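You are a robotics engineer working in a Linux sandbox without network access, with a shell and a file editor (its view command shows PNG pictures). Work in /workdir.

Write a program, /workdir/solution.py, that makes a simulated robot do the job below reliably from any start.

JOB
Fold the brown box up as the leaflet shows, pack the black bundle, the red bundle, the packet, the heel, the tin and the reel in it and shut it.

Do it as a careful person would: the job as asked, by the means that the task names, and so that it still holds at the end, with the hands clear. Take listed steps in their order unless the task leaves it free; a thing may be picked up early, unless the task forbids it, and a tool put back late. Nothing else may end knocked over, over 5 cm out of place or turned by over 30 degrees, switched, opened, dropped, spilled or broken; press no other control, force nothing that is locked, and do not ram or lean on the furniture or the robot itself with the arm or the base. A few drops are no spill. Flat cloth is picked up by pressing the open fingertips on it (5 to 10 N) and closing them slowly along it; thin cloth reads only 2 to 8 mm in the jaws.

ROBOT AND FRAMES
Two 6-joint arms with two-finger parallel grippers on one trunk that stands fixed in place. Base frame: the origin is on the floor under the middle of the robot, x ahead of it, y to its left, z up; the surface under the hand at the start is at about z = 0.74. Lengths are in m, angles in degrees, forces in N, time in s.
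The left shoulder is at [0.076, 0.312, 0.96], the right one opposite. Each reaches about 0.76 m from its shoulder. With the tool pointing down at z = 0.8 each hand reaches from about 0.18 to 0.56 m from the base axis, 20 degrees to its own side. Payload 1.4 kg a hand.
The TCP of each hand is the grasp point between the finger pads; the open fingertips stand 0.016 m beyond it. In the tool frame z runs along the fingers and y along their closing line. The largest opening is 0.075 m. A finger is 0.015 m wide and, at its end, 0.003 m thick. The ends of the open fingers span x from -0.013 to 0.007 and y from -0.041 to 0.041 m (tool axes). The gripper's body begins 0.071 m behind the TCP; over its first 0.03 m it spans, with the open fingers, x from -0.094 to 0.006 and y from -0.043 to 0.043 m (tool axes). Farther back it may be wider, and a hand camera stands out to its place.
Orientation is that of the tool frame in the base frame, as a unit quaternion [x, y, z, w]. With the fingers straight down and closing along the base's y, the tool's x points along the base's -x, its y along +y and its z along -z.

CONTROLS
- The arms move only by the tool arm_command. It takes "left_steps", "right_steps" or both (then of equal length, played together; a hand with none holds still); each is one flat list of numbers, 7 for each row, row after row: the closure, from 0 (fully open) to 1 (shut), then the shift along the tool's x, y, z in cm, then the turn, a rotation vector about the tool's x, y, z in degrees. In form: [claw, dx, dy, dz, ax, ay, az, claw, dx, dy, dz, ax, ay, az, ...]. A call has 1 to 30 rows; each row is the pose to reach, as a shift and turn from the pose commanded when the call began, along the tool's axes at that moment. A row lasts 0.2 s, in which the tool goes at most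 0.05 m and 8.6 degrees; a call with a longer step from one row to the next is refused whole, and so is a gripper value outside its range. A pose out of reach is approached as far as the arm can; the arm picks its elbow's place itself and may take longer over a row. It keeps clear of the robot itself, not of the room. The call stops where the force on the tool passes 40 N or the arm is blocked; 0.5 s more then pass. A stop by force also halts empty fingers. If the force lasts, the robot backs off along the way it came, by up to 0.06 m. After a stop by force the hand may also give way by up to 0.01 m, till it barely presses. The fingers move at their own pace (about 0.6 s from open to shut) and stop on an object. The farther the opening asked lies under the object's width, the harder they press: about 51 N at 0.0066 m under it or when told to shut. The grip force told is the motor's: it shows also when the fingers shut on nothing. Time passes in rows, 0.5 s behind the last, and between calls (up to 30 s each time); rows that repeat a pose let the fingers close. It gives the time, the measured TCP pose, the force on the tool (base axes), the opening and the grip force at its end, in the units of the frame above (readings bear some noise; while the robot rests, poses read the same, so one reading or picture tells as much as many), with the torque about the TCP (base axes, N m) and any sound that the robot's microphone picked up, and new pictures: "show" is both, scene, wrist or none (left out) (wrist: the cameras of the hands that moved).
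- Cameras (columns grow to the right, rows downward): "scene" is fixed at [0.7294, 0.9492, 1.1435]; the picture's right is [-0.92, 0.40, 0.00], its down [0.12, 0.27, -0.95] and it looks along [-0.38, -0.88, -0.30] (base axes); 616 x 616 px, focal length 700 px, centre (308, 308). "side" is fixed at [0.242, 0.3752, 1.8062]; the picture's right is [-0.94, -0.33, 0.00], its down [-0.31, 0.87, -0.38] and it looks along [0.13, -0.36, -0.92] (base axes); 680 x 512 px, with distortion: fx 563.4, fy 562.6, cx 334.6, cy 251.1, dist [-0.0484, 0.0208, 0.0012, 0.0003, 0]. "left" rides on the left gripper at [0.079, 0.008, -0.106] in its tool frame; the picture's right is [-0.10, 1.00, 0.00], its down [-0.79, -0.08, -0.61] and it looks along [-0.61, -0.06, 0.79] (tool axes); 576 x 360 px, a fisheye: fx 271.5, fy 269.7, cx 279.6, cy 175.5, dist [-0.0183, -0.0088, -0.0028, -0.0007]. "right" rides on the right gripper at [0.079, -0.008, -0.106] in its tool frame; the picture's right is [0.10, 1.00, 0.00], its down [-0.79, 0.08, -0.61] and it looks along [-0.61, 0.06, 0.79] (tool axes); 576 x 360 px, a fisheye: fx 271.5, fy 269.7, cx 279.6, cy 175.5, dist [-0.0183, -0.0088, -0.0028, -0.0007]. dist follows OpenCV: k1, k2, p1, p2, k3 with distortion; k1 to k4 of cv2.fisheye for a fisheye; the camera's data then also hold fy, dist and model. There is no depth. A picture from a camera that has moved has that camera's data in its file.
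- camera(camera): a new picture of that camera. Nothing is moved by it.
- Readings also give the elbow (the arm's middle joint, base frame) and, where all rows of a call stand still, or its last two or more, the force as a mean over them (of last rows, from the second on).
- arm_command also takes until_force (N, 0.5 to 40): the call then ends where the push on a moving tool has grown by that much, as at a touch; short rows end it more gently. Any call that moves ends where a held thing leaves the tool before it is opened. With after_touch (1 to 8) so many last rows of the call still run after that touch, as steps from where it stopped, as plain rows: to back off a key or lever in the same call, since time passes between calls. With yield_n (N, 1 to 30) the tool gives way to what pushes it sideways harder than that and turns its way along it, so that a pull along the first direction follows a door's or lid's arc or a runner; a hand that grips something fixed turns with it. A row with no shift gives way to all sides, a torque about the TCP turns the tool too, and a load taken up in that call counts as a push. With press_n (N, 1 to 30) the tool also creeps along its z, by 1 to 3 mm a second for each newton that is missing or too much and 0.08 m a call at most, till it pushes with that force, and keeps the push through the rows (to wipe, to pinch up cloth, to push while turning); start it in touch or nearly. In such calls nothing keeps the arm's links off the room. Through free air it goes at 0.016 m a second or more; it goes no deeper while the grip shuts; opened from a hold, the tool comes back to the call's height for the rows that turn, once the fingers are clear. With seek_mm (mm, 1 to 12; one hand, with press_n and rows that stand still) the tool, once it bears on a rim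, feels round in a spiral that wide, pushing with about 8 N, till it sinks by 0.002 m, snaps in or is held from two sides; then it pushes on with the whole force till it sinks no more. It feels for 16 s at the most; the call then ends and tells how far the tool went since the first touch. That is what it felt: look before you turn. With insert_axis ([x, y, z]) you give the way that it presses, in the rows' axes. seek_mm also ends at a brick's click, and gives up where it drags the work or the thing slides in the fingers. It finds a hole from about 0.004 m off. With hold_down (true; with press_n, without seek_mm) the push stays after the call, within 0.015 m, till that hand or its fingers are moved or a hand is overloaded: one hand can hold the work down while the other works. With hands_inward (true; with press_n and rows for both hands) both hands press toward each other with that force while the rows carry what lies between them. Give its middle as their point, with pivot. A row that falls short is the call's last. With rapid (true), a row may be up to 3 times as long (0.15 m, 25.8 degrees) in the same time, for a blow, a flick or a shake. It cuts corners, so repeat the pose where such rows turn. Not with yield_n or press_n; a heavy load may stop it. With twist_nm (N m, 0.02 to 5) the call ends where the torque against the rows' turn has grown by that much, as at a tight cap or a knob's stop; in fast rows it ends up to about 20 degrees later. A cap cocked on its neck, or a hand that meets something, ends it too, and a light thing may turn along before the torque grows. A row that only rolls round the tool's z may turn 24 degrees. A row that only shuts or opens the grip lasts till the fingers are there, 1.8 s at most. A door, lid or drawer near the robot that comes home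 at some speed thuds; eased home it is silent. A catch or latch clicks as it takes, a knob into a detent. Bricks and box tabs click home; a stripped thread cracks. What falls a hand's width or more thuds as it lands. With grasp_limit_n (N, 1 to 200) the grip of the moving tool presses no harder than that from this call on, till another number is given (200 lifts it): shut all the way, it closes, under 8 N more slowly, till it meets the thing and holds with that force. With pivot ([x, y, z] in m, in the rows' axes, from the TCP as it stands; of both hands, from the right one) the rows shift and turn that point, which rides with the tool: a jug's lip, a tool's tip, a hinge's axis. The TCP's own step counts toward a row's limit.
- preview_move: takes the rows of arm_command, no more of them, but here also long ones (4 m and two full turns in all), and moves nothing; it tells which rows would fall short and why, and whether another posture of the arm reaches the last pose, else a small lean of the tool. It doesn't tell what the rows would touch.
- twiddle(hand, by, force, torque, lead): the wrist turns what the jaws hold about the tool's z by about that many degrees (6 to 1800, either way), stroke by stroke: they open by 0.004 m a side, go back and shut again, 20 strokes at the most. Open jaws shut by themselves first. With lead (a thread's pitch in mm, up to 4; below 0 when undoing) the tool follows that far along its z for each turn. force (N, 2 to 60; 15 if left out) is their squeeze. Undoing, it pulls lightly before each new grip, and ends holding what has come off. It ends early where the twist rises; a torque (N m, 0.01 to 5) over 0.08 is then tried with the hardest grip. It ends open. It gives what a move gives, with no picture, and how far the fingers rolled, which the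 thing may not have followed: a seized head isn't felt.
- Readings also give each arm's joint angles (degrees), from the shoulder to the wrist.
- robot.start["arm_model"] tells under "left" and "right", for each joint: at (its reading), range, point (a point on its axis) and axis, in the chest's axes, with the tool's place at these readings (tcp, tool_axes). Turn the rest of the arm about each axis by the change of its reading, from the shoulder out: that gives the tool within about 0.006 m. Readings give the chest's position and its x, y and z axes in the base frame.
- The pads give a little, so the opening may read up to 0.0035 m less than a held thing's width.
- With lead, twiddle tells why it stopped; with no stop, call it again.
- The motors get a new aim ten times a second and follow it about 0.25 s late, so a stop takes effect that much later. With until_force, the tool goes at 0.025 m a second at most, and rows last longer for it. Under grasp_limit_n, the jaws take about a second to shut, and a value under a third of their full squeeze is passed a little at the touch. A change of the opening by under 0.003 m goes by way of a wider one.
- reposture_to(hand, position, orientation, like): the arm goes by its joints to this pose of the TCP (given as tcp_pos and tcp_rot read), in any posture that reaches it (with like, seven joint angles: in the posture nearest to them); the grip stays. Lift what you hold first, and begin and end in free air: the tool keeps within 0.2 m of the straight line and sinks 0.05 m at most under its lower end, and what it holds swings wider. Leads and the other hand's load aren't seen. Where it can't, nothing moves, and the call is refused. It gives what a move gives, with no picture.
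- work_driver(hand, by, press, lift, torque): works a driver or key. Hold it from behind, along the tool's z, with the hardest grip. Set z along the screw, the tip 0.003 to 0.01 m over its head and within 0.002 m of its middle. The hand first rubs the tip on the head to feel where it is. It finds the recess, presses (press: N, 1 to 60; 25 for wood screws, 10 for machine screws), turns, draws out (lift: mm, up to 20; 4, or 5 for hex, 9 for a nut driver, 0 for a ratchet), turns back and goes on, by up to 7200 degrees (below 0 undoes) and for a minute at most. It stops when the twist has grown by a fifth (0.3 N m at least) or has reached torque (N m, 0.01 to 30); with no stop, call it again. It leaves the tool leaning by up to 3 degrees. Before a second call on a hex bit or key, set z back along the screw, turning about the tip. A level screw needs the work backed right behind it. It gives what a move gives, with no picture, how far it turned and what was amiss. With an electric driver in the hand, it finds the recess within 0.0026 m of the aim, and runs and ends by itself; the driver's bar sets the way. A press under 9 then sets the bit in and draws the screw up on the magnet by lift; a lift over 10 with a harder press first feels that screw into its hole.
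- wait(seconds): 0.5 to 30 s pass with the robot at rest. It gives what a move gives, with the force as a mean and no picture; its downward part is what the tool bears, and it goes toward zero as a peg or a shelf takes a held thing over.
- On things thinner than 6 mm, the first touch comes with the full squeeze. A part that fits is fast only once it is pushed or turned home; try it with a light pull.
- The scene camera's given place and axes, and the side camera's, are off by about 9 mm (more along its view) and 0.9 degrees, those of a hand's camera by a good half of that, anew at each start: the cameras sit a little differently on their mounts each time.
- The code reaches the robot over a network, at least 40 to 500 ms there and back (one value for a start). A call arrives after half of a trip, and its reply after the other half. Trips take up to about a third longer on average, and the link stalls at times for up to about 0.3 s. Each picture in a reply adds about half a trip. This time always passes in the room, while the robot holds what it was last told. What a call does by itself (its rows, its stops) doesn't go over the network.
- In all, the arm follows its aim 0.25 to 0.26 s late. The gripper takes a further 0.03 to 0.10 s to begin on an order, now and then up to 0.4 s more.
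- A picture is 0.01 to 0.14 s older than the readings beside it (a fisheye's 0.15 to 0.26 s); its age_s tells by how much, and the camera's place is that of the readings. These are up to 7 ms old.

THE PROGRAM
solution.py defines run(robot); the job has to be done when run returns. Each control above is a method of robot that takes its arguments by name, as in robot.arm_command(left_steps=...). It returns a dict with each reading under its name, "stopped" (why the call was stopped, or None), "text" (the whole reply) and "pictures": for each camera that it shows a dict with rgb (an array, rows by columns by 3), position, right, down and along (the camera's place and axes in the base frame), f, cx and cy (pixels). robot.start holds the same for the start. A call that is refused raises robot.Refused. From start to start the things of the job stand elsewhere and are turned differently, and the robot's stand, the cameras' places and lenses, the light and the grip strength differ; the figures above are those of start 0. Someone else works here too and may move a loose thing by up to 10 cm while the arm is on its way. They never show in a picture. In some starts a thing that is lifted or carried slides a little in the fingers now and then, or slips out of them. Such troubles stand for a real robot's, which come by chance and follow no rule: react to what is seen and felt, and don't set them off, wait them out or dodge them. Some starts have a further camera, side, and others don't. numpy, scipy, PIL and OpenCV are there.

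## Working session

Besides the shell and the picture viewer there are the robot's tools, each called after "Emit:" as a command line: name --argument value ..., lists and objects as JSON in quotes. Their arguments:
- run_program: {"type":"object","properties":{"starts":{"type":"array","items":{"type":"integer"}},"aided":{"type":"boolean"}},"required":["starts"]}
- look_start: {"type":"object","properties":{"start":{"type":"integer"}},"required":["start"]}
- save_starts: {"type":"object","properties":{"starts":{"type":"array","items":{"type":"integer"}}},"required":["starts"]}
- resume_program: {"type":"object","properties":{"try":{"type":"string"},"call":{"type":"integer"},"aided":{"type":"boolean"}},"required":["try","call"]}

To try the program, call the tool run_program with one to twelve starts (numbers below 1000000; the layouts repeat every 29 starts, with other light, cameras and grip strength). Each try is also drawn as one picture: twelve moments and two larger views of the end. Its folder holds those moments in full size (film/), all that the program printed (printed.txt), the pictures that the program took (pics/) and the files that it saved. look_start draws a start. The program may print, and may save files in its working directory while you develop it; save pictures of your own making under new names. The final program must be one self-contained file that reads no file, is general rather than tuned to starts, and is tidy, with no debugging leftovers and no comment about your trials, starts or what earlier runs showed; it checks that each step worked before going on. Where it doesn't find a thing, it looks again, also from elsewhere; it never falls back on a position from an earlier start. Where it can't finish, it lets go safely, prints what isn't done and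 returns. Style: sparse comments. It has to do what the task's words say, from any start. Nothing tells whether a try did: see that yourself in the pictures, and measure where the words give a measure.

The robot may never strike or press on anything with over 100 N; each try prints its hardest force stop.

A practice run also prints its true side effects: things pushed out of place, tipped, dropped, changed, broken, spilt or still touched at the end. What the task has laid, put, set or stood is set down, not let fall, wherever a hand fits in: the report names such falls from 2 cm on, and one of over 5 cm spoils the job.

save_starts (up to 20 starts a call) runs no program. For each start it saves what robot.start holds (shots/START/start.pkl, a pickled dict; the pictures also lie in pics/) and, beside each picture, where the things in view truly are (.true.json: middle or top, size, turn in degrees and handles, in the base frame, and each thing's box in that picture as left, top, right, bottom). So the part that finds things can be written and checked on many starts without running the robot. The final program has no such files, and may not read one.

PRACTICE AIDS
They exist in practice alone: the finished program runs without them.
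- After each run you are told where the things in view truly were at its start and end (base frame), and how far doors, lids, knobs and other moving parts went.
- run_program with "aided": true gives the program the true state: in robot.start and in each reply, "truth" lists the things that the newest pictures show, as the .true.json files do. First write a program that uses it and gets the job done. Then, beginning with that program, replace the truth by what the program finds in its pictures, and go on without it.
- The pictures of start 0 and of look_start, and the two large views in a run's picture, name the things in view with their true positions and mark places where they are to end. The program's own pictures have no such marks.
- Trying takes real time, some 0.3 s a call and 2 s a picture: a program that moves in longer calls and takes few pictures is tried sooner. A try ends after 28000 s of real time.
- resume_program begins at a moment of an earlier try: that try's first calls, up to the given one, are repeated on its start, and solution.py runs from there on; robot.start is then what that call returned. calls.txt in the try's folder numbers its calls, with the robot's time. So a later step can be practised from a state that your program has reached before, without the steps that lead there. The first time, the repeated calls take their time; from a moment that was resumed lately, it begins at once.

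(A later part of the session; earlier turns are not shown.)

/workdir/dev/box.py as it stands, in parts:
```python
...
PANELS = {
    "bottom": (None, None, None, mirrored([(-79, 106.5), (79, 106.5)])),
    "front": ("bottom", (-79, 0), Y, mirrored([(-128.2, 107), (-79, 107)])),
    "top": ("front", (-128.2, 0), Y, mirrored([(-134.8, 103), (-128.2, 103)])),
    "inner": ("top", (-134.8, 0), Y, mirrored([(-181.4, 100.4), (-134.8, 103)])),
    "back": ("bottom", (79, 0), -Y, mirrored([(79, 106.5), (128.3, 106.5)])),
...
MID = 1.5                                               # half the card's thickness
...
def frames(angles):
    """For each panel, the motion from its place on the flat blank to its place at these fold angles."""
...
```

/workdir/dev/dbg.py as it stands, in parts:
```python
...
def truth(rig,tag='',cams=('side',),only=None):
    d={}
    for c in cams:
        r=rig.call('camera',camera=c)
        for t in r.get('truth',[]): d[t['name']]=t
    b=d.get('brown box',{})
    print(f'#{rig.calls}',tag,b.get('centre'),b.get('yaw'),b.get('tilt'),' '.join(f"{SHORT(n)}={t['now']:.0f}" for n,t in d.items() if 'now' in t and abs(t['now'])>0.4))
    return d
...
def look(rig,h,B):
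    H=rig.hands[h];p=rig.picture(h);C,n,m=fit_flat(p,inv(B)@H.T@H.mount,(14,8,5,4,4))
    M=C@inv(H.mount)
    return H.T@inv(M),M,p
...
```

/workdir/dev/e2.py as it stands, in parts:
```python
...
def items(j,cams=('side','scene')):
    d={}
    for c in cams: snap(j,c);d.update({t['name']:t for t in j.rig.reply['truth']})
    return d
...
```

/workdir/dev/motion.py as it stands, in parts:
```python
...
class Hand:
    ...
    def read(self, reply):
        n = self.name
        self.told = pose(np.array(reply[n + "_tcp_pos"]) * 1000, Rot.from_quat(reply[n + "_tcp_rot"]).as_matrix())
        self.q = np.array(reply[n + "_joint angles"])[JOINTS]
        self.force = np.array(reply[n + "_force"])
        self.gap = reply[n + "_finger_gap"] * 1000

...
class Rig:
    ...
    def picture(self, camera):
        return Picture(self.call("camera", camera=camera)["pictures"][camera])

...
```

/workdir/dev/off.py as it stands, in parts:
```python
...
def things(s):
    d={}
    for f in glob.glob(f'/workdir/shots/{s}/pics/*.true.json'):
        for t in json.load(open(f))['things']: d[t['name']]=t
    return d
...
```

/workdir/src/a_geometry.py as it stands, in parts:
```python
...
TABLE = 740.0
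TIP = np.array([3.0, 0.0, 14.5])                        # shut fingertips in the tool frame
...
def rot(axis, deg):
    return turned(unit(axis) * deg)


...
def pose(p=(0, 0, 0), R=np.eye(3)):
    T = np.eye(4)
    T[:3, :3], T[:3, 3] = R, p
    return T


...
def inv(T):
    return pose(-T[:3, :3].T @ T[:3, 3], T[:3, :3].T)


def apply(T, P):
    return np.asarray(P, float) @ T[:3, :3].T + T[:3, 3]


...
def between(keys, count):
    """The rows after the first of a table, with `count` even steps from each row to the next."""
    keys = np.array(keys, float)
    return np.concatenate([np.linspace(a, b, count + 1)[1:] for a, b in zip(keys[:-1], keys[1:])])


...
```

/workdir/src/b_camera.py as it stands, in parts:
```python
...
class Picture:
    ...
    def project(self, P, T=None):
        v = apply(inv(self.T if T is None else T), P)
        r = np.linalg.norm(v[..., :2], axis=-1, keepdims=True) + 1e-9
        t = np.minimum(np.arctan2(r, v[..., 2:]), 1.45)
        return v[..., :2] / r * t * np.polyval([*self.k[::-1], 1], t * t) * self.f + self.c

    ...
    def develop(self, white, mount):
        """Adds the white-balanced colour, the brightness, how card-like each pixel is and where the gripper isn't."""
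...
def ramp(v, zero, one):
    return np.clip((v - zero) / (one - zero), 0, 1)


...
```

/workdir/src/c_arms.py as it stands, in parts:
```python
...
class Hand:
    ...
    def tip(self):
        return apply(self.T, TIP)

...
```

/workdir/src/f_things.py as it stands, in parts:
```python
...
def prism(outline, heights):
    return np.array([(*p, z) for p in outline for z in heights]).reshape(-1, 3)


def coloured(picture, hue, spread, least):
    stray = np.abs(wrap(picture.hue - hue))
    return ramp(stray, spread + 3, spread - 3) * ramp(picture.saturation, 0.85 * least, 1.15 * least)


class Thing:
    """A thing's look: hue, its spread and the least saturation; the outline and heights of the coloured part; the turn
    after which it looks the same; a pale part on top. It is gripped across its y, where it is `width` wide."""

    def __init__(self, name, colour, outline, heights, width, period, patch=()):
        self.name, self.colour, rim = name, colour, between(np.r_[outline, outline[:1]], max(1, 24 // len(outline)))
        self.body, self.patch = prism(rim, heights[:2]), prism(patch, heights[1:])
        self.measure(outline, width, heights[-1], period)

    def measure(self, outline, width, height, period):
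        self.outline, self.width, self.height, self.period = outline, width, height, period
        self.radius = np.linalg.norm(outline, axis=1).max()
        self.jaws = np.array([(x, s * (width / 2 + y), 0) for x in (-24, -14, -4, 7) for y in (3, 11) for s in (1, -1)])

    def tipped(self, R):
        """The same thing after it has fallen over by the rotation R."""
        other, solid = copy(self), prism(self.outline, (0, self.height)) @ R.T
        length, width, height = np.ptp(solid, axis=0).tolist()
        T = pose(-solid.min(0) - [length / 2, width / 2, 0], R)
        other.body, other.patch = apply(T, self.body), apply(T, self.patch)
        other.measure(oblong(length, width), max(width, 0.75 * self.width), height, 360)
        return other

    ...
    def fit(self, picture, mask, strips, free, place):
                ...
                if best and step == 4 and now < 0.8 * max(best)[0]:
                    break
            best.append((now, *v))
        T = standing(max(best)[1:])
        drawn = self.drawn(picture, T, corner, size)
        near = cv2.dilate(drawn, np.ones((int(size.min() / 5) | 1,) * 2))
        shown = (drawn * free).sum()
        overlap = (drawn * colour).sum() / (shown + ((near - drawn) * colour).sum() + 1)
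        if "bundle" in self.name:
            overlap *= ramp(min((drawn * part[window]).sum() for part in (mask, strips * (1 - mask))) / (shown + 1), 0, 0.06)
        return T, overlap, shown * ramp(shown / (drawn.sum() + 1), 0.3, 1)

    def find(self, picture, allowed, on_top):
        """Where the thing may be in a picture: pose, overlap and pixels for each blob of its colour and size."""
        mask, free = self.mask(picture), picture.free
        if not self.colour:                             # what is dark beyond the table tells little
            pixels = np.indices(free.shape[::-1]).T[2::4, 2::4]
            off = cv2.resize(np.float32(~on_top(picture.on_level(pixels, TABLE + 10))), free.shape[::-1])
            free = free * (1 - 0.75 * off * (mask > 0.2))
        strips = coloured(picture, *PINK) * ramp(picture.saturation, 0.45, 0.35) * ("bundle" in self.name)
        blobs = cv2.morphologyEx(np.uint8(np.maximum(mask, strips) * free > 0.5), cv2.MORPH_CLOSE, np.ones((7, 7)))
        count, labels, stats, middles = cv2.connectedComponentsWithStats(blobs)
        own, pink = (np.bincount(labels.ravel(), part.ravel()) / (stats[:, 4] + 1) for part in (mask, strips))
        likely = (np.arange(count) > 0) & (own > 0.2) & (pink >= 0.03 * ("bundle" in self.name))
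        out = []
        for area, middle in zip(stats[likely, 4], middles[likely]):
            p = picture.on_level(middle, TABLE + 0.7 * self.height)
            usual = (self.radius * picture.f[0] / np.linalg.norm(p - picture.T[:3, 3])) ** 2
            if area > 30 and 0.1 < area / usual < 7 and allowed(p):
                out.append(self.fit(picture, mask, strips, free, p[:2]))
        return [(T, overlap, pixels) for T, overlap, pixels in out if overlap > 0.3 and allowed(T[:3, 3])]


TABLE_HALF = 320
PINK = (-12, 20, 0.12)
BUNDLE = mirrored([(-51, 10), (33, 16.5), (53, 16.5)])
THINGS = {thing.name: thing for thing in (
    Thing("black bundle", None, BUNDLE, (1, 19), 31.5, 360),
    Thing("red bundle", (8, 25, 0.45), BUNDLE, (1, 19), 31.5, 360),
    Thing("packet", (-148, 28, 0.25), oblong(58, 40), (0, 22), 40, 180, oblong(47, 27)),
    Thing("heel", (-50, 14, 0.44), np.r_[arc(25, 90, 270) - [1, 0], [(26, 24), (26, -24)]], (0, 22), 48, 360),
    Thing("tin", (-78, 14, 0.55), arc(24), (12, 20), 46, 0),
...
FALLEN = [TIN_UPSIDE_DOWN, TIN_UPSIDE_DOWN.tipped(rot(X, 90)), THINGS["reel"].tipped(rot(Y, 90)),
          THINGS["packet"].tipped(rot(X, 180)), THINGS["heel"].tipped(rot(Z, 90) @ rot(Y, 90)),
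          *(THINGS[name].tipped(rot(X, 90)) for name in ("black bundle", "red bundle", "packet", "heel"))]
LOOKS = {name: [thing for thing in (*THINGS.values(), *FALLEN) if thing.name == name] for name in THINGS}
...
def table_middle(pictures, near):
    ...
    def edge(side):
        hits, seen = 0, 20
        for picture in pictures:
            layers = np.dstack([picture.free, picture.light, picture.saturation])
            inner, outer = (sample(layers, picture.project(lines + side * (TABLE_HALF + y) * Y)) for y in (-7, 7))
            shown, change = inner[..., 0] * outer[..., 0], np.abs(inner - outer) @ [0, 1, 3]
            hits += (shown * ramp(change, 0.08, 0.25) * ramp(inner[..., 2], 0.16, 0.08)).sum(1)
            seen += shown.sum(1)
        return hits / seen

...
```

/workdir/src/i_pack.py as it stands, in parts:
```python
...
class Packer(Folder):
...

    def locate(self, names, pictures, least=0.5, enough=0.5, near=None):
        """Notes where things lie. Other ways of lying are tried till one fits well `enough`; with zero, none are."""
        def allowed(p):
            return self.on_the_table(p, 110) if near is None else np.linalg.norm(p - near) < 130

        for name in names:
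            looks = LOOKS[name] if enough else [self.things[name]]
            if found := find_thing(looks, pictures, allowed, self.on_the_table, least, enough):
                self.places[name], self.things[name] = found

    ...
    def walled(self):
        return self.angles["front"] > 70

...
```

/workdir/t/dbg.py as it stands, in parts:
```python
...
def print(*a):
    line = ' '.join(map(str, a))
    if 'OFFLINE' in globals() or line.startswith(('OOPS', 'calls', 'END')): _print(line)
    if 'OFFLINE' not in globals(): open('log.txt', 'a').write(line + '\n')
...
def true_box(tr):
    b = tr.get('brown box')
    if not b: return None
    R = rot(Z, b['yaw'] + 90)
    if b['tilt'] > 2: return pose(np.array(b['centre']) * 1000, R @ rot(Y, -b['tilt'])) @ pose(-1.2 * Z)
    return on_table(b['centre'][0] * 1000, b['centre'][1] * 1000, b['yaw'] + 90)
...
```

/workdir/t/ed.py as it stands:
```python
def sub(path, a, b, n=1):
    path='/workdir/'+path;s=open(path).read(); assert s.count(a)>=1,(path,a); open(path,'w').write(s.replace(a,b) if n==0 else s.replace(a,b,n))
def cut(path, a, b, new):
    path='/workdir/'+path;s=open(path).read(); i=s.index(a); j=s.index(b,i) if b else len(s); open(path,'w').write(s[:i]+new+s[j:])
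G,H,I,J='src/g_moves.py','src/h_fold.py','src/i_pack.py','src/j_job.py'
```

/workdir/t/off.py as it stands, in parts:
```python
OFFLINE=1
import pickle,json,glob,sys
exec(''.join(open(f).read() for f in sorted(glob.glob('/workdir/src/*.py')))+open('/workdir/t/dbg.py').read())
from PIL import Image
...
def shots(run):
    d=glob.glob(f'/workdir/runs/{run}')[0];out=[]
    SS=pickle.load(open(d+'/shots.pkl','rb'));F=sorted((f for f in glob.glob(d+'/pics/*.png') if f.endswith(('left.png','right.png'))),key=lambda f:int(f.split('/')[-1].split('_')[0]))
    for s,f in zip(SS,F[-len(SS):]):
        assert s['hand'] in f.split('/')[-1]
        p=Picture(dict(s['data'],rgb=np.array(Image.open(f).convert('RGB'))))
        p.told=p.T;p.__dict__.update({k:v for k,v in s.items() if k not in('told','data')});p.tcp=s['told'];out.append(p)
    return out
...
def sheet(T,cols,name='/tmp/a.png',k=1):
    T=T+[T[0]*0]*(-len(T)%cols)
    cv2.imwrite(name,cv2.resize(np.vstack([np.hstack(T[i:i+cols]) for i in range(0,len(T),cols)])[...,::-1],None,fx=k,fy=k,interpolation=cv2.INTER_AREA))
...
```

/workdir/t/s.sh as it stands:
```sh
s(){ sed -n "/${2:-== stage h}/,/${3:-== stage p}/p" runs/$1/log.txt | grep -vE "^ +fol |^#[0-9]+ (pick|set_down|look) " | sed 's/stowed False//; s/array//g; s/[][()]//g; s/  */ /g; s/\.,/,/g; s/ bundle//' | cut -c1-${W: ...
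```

```bash
cd /workdir; cat > /tmp/p.py <<'E'
exec(open('/workdir/t/off.py').read())
T=[]
for run,calls,name in (('103_start20301',(556,558,560,586),'heel'),('103_start22449',(484,486,503,514),'black bundle')):
    P=shots(run)
    for c in calls:
        p=min(P,key=lambda p:abs(p.call-c));m,e,w=p.cal[p.hand];p.tip=apply(p.T@inv(m),TIP);p.develop(w,m)
        t=p.truth.get(name);u=p.project(np.array(t['centre'])*1000).astype(int) if t else np.array([288,180])
        u=np.clip(u,[70,60],[506,300]);T.append(cv2.resize(p.rgb[u[1]-60:u[1]+60,u[0]-70:u[0]+70],None,fx=2,fy=2))
sheet(T,4)
E
python3 /tmp/p.py; grep -n "def develop" -A28 src/b_camera.py
```

```text
36:    def develop(self, white, mount):
37-        """Adds the white-balanced colour, the brightness, how card-like each pixel is and where the gripper isn't."""
38-        tint, self.light = colours(self.rgb)
39-        tint = (tint - white).astype(np.float32)
40-        self.hue, self.saturation = np.degrees(np.arctan2(tint[..., 1], tint[..., 0])), np.linalg.norm(tint, axis=-1)
41-        brown, stray = tint @ CARD / (CARD @ CARD), np.abs(tint @ unit(CARD[::-1] * [1, -1]))
42-        self.card = (ramp(brown, 0.2, 0.9) * ramp(brown, 2.1, 1.7) * ramp(stray, 0.13, 0.07)).astype(np.float32)
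43-        hidden = np.zeros(self.light.shape, np.uint8)
44-        for s in (1, -1):
45-            for part in zip(FINGER_SHADOW[:-1], FINGER_SHADOW[1:]):
46-                P = [(x, s * (self.gap / 2 + y), z) for z, back, half in part for x, y in ((7, 0), (7, half), (back, 0))]
47-                cv2.fillConvexPoly(hidden, cv2.convexHull(np.int32(self.project(P, mount))), 1)
48-        cv2.fillPoly(hidden, [np.int32(self.project(BODY_SHADOW, mount))], 1)
49-        rows, columns = np.indices(hidden.shape)
50-        self.free = (self.inside(np.stack([columns, rows], -1)) & (cv2.dilate(hidden, np.ones((7, 7))) == 0)
51-                     ).astype(np.float32)
52-
53-
54-CARD = np.array([0.175, -0.23])                         # tint: logs of red and of blue over green
55-FINGER_SHADOW = [(15, -3, 3), (0, -16, 5.5), (-20, -28, 10.5), (-50, -60, 23), (-62, -90, 25)]
56-BODY_SHADOW = [(7, y, -62) for y in range(-54, 55, 18)] + [(7, 54, -140), (7, 0, -140), (7, -54, -140)]
57-
58-
59-def ramp(v, zero, one):
60-    return np.clip((v - zero) / (one - zero), 0, 1)
61-
62-
63-def colours(rgb):
64-    logs = np.log(cv2.GaussianBlur(rgb.astype(np.float32), (0, 0), 0.6) + 3)Traceback (most recent call last):
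  File "/tmp/p.py", line 6, in <module>
    p=min(P,key=lambda p:abs(p.call-c));m,e,w=p.cal[p.hand];p.tip=apply(p.T@inv(m),TIP);p.develop(w,m)
                                              ^^^^^
AttributeError: 'Picture' object has no attribute 'cal'. Did you mean: 'call'?
```

View /tmp/a.png

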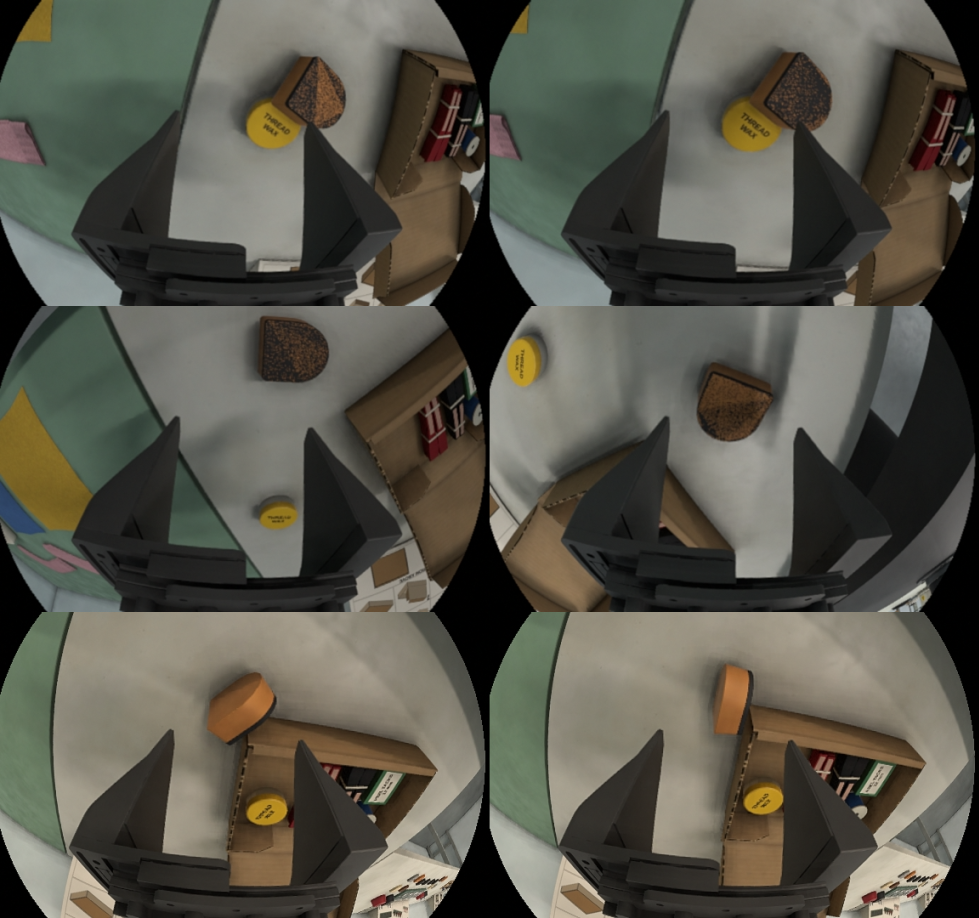

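```bash
cd /workdir; cat >> t/off.py <<'E'
def dshots(run,calls=None):
    P=shots(run);cal=[p.cal for p in P if hasattr(p,'cal')][-1];box=None
    for p in P:
        if hasattr(p,'look'): box=p.look[1]
        p.state=box
    P=[p for p in P if calls is None or calls(p)]
    for p in P: m,e,w=cal[p.hand];p.tip=apply(p.T@inv(m),TIP);p.develop(w,m)
    return P
E
cat > /tmp/p.py <<'E'
exec(open('/workdir/t/off.py').read())
T=[];U=[]
for run,calls,name in (('103_start20301',(556,560,566,583,586),'heel'),('103_start22449',(484,486,499,503,514),'black bundle')):
    P=dshots(run,lambda p:min(calls)-3<p.call<max(calls)+3)
    for c in calls:
        p=min(P,key=lambda p:abs(p.call-c))
        t=[q.truth[name] for q in P if name in q.truth and q.call<=c+1][-1];u=p.project(np.array(t['centre'])*1000).astype(int)
        u=np.clip(u,[60,55],[516,305]);w=np.s_[u[1]-55:u[1]+55,u[0]-60:u[0]+60]
        r=cv2.medianBlur(np.uint8(np.clip(np.abs(p.light-cv2.medianBlur(p.light,5))*2500,0,255)),9)
        T.append(cv2.resize(np.vstack([p.rgb[w],np.dstack([r[w]]*3)]),None,fx=1.6,fy=1.6))
sheet(T,5)
E
python3 /tmp/p.py
```

```text
(no output)
```

View /tmp/a.png

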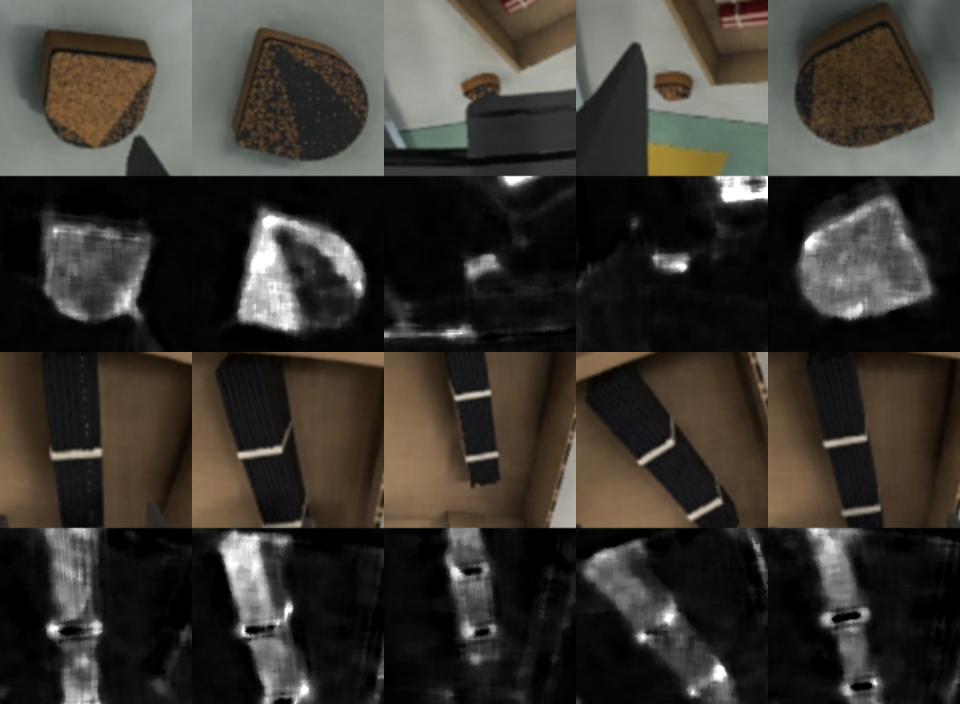

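```bash
cd /workdir; . t/s.sh; W=110 s 103_start27830 | sed -n '/STOP 512/,$p' | head -9; W=110 s 099_start20 | sed -n '/RECOVER 543/,$p' | head -5; ls runs/103_start27830
```

```text
 STOP 512 'right' stopped in row 12 right hand: the held thing left the tool; the commanded pose 410. -45. 81.
#513 !! set_down the right hand missed its grip 391,-15 y26 t0 top=81 Rside=89 Rbear=91 inner=98 front=90 Rfea
 RECOVER 513 the right hand missed its grip 'bring', 'set_down', 'check_grip'
 find 529 red look 0 seen -44, -167, -169 true -47, -162, 10, -79, 180 
 glance 531 pick red look 0 seen -48, -166, -168 true -47, -162, 10, -79, 180 room 10
 glance 547 pack red look 0 seen 14, -19, 180 true 9, -18, 13, -91, 180 stowed True room -9
 packed red in_box True seen 14. -19. -0. true 9, -18, 13, 180
#547 make_way right tin g74.7/41.4 391,-15 y26 t0 
 glance 550 drag tin look 0 seen 16, -346, -26 true 13, -346, 10, 20, 0 room -20
 RECOVER 543 the left hand missed its grip 'bring', 'set_down', 'check_grip'
 RESYNC 549 left
 find 560 black look 0 seen -39, 141, 174 true -43, 143, 16, 173, 90 
 glance 564 pick black look 0 seen None true -43, 143, 16, 173, 90 room False
 find 574 black look 0 seen -38, 142, 174 true -43, 143, 16, 173, 90 
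calls.txt
film
film.png
log.txt
pics
printed.txt
replies.txt
shots.pkl
solution.py
```

```bash
cd /workdir; cp -r src keep/src_103; cat > /tmp/e.py <<'E'
exec(open('/workdir/t/ed.py').read())
F='src/f_things.py'
cut(F,'    """A thing\'s look','        self.body, self.patch = prism','''    """A thing's look: hue, its spread and the least saturation; the outline and heights of the coloured part; the turn
    after which it looks the same; a pale part on top; marks amid its colour. It is gripped across y, `width` wide."""

    def __init__(self, name, colour, outline, heights, width, period, patch=(), marks=None):
        rim = between(np.r_[outline, outline[:1]], max(1, 24 // len(outline)))
        self.name, self.colour, self.marks = name, colour, marks
''')
sub(F,'''class Thing:''','''def pink_strips(picture, mask):
    return coloured(picture, -12, 20, 0.12) * ramp(picture.saturation, 0.45, 0.35)


def ties(picture, mask):
    lines = cv2.morphologyEx(picture.light, cv2.MORPH_TOPHAT, np.ones((7, 7)))
    amid = cv2.morphologyEx(mask, cv2.MORPH_CLOSE, np.ones((9, 9)))
    return np.maximum(pink_strips(picture, mask), amid * ramp(lines, 0.4, 0.7))


def speckle(picture, mask):
    grain = np.abs(picture.light - cv2.medianBlur(picture.light, 5))
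    grain = cv2.medianBlur(np.uint8(np.minimum(2500 * grain, 255)), 9).astype(np.float32)
    return ramp(grain - 1.5 * np.median(grain[picture.free > 0]), 12, 26)


class Thing:''')
sub(F,'''    def tipped(self, R):''','''    def tipped(self, R, marks=None):''')
sub(F,'''        other.body, other.patch = apply(T, self.body), apply(T, self.patch)
''','''        other.body, other.patch, other.marks = apply(T, self.body), apply(T, self.patch), marks
''')
sub(F,'''        if "bundle" in self.name:
''','''        if self.marks:
''')
sub(F,'''coloured(picture, *PINK) * ramp(picture.saturation, 0.45, 0.35) * ("bundle" in self.name)''','''self.marks(picture, mask) if self.marks else 0 * mask''')
sub(F,'''own, pink =''','''own, marked =''')
sub(F,'''(own > 0.2) & (pink >= 0.03 * ("bundle" in self.name))''','''(own > 0.2 - 0.1 * (self in FALLEN)) & (marked >= 0.03 * bool(self.marks))''')
s=open('/workdir/'+F).read();i=s.index('class Thing:');open('/workdir/'+F,'w').write(s[:i]+s[i:].replace('strips','marks'))
sub(F,'''PINK = (-12, 20, 0.12)
''','')
sub(F,'''(1, 19), 31.5, 360)''','''(1, 19), 31.5, 360, marks=pink_strips)''',0)
cut(F,'''          *(THINGS[name].tipped''','''LOOKS''','''          THINGS["packet"].tipped(rot(X, 90)), THINGS["heel"].tipped(rot(X, 90)),
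          THINGS["black bundle"].tipped(rot(X, 90), ties), THINGS["red bundle"].tipped(rot(X, 90), ties),
          Thing("heel", (-50, 14, 0.4), THINGS["heel"].outline, (0, 22), 48, 360, marks=speckle)]
''')
sub(I,'''        for name in names:
            looks =''','''        for picture in pictures:
            self.mask_box(picture)
        for name in names:
            looks =''')
sub(I,'''    def locate(''','''    def mask_box(self, picture):
        """Marks what the raised parts of the box hide as not to be seen."""
        for panel, F in frames(self.angles).items():
            outline = np.array(PANELS[panel][3])
            P = apply(self.box @ F, prism(between(np.r_[outline, outline[:1]], 8), [MID]))
            if P[:, 2].max() > TABLE + 40:
                P[:, 2] = np.maximum(P[:, 2], TABLE + 28)
                cv2.fillPoly(picture.free, [np.int32(picture.project(P))], 0)

    def locate(''')
E
python3 /tmp/e.py; sed -n 1,35p src/b_camera.py; cat t/looks.py
```

```text
# ---- hand cameras

class Picture:
    def __init__(self, data):
        self.rgb = data["rgb"]
        self.f = np.array([data["f"], data.get("fy", data["f"])])
        self.c = np.array([data["cx"], data["cy"]])
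        self.k = np.asarray(data["dist"], float)
        axes = np.array([data["right"], data["down"], data["along"]]).T
        self.T = pose(np.asarray(data["position"]) * 1000, Rotation.from_matrix(axes).as_matrix())

    def project(self, P, T=None):
        v = apply(inv(self.T if T is None else T), P)
        r = np.linalg.norm(v[..., :2], axis=-1, keepdims=True) + 1e-9
        t = np.minimum(np.arctan2(r, v[..., 2:]), 1.45)
        return v[..., :2] / r * t * np.polyval([*self.k[::-1], 1], t * t) * self.f + self.c

    def rays(self, px):
        seen = (np.asarray(px, float) - self.c) / self.f
        t = d = np.linalg.norm(seen, axis=-1, keepdims=True) + 1e-9
        for _ in range(6):
            t = d / np.polyval([*self.k[::-1], 1], np.minimum(t, 1.45) ** 2)
        return np.concatenate([seen / d * np.sin(t), np.cos(t)], -1) @ self.T[:3, :3].T

    def on_level(self, px, z):
        rays = self.rays(px)
        return self.T[:3, 3] + rays * (z - self.T[2, 3]) / np.minimum(rays[..., 2:], -0.02)

    def inside(self, px, rim=3):
        h, w = self.rgb.shape[:2]
        ok = (px[..., 0] > rim) & (px[..., 0] < w - 1 - rim) & (px[..., 1] > rim) & (px[..., 1] < h - 1 - rim)
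        return ok & (np.linalg.norm((px - self.c) / self.f, axis=-1) < 1.03)

# overlap of every look on close views; args: run globs
exec(open('/workdir/t/off.py').read())
from multiprocessing import Pool
def one(run):
    P=shots(run);cal=None;out=[];M=None
    for p in P:
        if hasattr(p,'cal'): cal=p.cal;continue
        if cal is None or p.call<65: continue
        m,e,w=cal[p.hand];p.tip=apply(p.T@inv(m),TIP)
        if p.tip[2]>TABLE+160: continue
        c=[(np.linalg.norm(np.array(p.truth[n]['centre'][:2])*1000-p.tip[:2]),n) for n in THINGS if n in p.truth]
        if not c or min(c)[0]>60: continue
        n=min(c)[1];t=p.truth[n];q=np.array(t['centre'])*1000;p.develop(w,m);r=[]
        for th in [THINGS[n]]+[f for f in FALLEN if f.name==n]:
            f=th.find(p,lambda x:np.linalg.norm(x-q)<70,lambda P:np.abs(P[...,1])<330)
            T,o,px=max(f,key=lambda a:a[1],default=(np.eye(4),0,0));r.append((o,px,np.linalg.norm((T[:3,3]-q)[:2])))
        out.append((run,p.call,p.hand,n,t['tilt'],q[2]-740,r))
    return out
if __name__=='__main__':
    runs=[d.split('/')[-1] for a in sys.argv[1:] for d in sorted(glob.glob('/workdir/runs/'+a))]
    with Pool(8) as pool: R=sum(pool.map(one,runs),[])
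    pickle.dump(R,open('/tmp/looks.pkl','wb'))
    for n in THINGS:
        for box in (0,1):
            A=np.array([[r[6][0][0],max(x[0] for x in r[6][1:])] for r in R if r[3]==n and r[4]<8 and (r[5]>THINGS[n].height/2+1.8)==box])
            if len(A): print(n,'box' if box else 'table',len(A),'flat',np.percentile(A[:,0],[0,20,50]).round(2).tolist(),'fallen-flat',np.percentile(A[:,1]-A[:,0],[50,90,100]).round(2).tolist())
    for r in R:
        if r[4]>=8: print(r[0][-8:],r[1],r[2][0],r[3][:5],'tilt',r[4],'z%.0f'%r[5],' '.join(f"{o:.2f}/{d:.0f}" for o,_,d in r[6]))
```

```bash
cd /workdir; sed -i "s#^import pickle,json,glob,sys#import pickle,json,glob,sys,os#; s#glob.glob('/workdir/src/\*.py')#glob.glob(os.environ.get('SRC','/workdir/src')+'/*.py')#" t/off.py; cat > t/looks2.py <<'E'
# close views through Packer.locate; args: run globs
exec(open('/workdir/t/off.py').read())
from multiprocessing import Pool
def one(run):
    P=shots(run);cal=[p.cal for p in P if hasattr(p,'cal')][-1];out=[];nxt=None
    for p in P[::-1]:
        if hasattr(p,'look'): nxt=p.look[1];continue
        if nxt is None or p.call<65: continue
        m,e,w=cal[p.hand];p.tip=apply(p.T@inv(m),TIP)
        if p.tip[2]>TABLE+160: continue
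        c=[(np.linalg.norm(np.array(p.truth[n]['centre'][:2])*1000-p.tip[:2]),n) for n in THINGS if n in p.truth]
        if not c or min(c)[0]>60: continue
        n=min(c)[1];t=p.truth[n];q=np.array(t['centre'])*1000;p.develop(w,m)
        j=Packer.__new__(Packer);j.box,j.angles=nxt[0],nxt[1];B=true_box(p.truth)
        if B is not None: j.box=pose([-2,-2,0])@B
        j.things=dict(THINGS);j.places={n:None};j.middle=0;j.edge=200
        j.locate([n],[p],0.35,0.8,q*[1,1,0]+TABLE*Z);T=j.places[n];b=apply(inv(j.box),q)
        out.append((run,p.call,n,t['tilt'],b,j.walled(),None if T is None else np.linalg.norm((T[:3,3]-q)[:2]),LOOKS[n].index(j.things[n])))
    return out[::-1]
if __name__=='__main__':
    runs=[d.split('/')[-1] for a in sys.argv[2:] for d in sorted(glob.glob('/workdir/runs/'+a))]
    with Pool(8) as pool: R=sum(pool.map(one,runs),[])
    pickle.dump(R,open(sys.argv[1],'wb'))
E
cat > t/cmp.py <<'E'
import pickle,numpy as np,collections
G=collections.defaultdict(list)
for a,b in zip(*[pickle.load(open(f'/tmp/{n}.pkl','rb')) for n in ('old','new')]):
    p=np.abs(a[4]);where='table' if not a[5] or p[0]>130 or p[1]>165 else 'in' if p[0]<76 and p[1]<104 else 'wall'
    if a[4][2]>30: continue
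    G[a[2][:5],'flat' if a[3]<20 else 'edge' if a[3]<150 else 'over',where].append((a,b))
for k in sorted(G):
    s=''
    for i in (0,1):
        e=[r[i][6] for r in G[k] if r[i][6] is not None]
        s+=f" | miss {len(G[k])-len(e)} err {np.percentile(e or [0],[50,90]).round().astype(int).tolist()} {dict(sorted(collections.Counter(r[i][7] for r in G[k] if r[i][6] is not None).items()))}"
    print(*k,len(G[k]),s.replace(': ',':'))
E
nproc; time (SRC=/workdir/keep/src_103 OMP_NUM_THREADS=1 python3 t/looks2.py /tmp/old.pkl "099*" "103*"; OMP_NUM_THREADS=1 python3 t/looks2.py /tmp/new.pkl "099*" "103*"); python3 t/cmp.py
```

```text
2
black edge in 18  | miss 18 err [0, 0] {} | miss 0 err [10, 15] {1:18}
black edge table 2  | miss 1 err [1, 1] {1:1} | miss 0 err [2, 3] {1:2}
black edge wall 14  | miss 14 err [0, 0] {} | miss 0 err [3, 4] {1:14}
black flat in 24  | miss 0 err [6, 13] {0:24} | miss 0 err [6, 13] {0:24}
black flat table 48  | miss 1 err [5, 12] {0:47} | miss 1 err [5, 12] {0:47}
black flat wall 10  | miss 0 err [3, 6] {0:10} | miss 0 err [3, 6] {0:10}
heel edge in 1  | miss 0 err [3, 3] {2:1} | miss 0 err [3, 3] {2:1}
heel edge table 4  | miss 0 err [6, 7] {1:4} | miss 0 err [6, 7] {1:4}
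heel edge wall 23  | miss 0 err [12, 15] {1:1, 2:22} | miss 0 err [14, 17] {0:3, 1:3, 2:17}
heel flat in 19  | miss 1 err [8, 16] {0:16, 1:1, 2:1} | miss 0 err [8, 17] {0:15, 1:1, 2:1, 3:2}
heel flat table 55  | miss 0 err [8, 18] {0:55} | miss 0 err [8, 18] {0:55}
heel over in 12  | miss 6 err [11, 25] {0:4, 1:1, 2:1} | miss 6 err [15, 32] {0:4, 1:1, 2:1}
heel over table 44  | miss 36 err [6, 8] {0:7, 1:1} | miss 6 err [8, 12] {3:38}
packe edge in 2  | miss 0 err [11, 12] {2:2} | miss 0 err [11, 12] {2:2}
packe edge table 52  | miss 0 err [15, 17] {2:52} | miss 0 err [15, 17] {2:52}
packe edge wall 4  | miss 0 err [10, 15] {2:4} | miss 0 err [10, 15] {2:4}
packe flat in 23  | miss 0 err [6, 14] {0:23} | miss 0 err [6, 14] {0:23}
packe flat table 55  | miss 0 err [9, 18] {0:55} | miss 0 err [9, 18] {0:55}
packe flat wall 3  | miss 0 err [3, 3] {0:3} | miss 0 err [3, 3] {0:3}
red b flat in 44  | miss 0 err [6, 9] {0:44} | miss 0 err [6, 9] {0:44}
red b flat table 38  | miss 0 err [8, 16] {0:38} | miss 0 err [8, 16] {0:38}
red b flat wall 1  | miss 0 err [1, 1] {0:1} | miss 0 err [1, 1] {0:1}
red b over in 1  | miss 0 err [6, 6] {0:1} | miss 0 err [6, 6] {0:1}
red b over wall 1  | miss 0 err [3, 3] {0:1} | miss 0 err [3, 3] {0:1}
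reel flat in 25  | miss 0 err [7, 13] {0:25} | miss 0 err [7, 14] {0:25}
reel flat table 51  | miss 1 err [6, 14] {0:50} | miss 1 err [6, 14] {0:50}
reel flat wall 2  | miss 0 err [5, 5] {0:2} | miss 0 err [5, 5] {0:2}
reel over in 1  | miss 0 err [14, 14] {0:1} | miss 0 err [14, 14] {0:1}
reel over wall 1  | miss 0 err [11, 11] {0:1} | miss 0 err [11, 11] {0:1}
tin flat in 21  | miss 0 err [7, 13] {0:21} | miss 0 err [7, 13] {0:21}
tin flat table 49  | miss 0 err [9, 14] {0:49} | miss 0 err [9, 14] {0:49}
tin flat wall 17  | miss 0 err [8, 11] {0:17} | miss 0 err [8, 11] {0:17}
real	3m35.267s
user	6m35.083s
sys	0m18.210s
```

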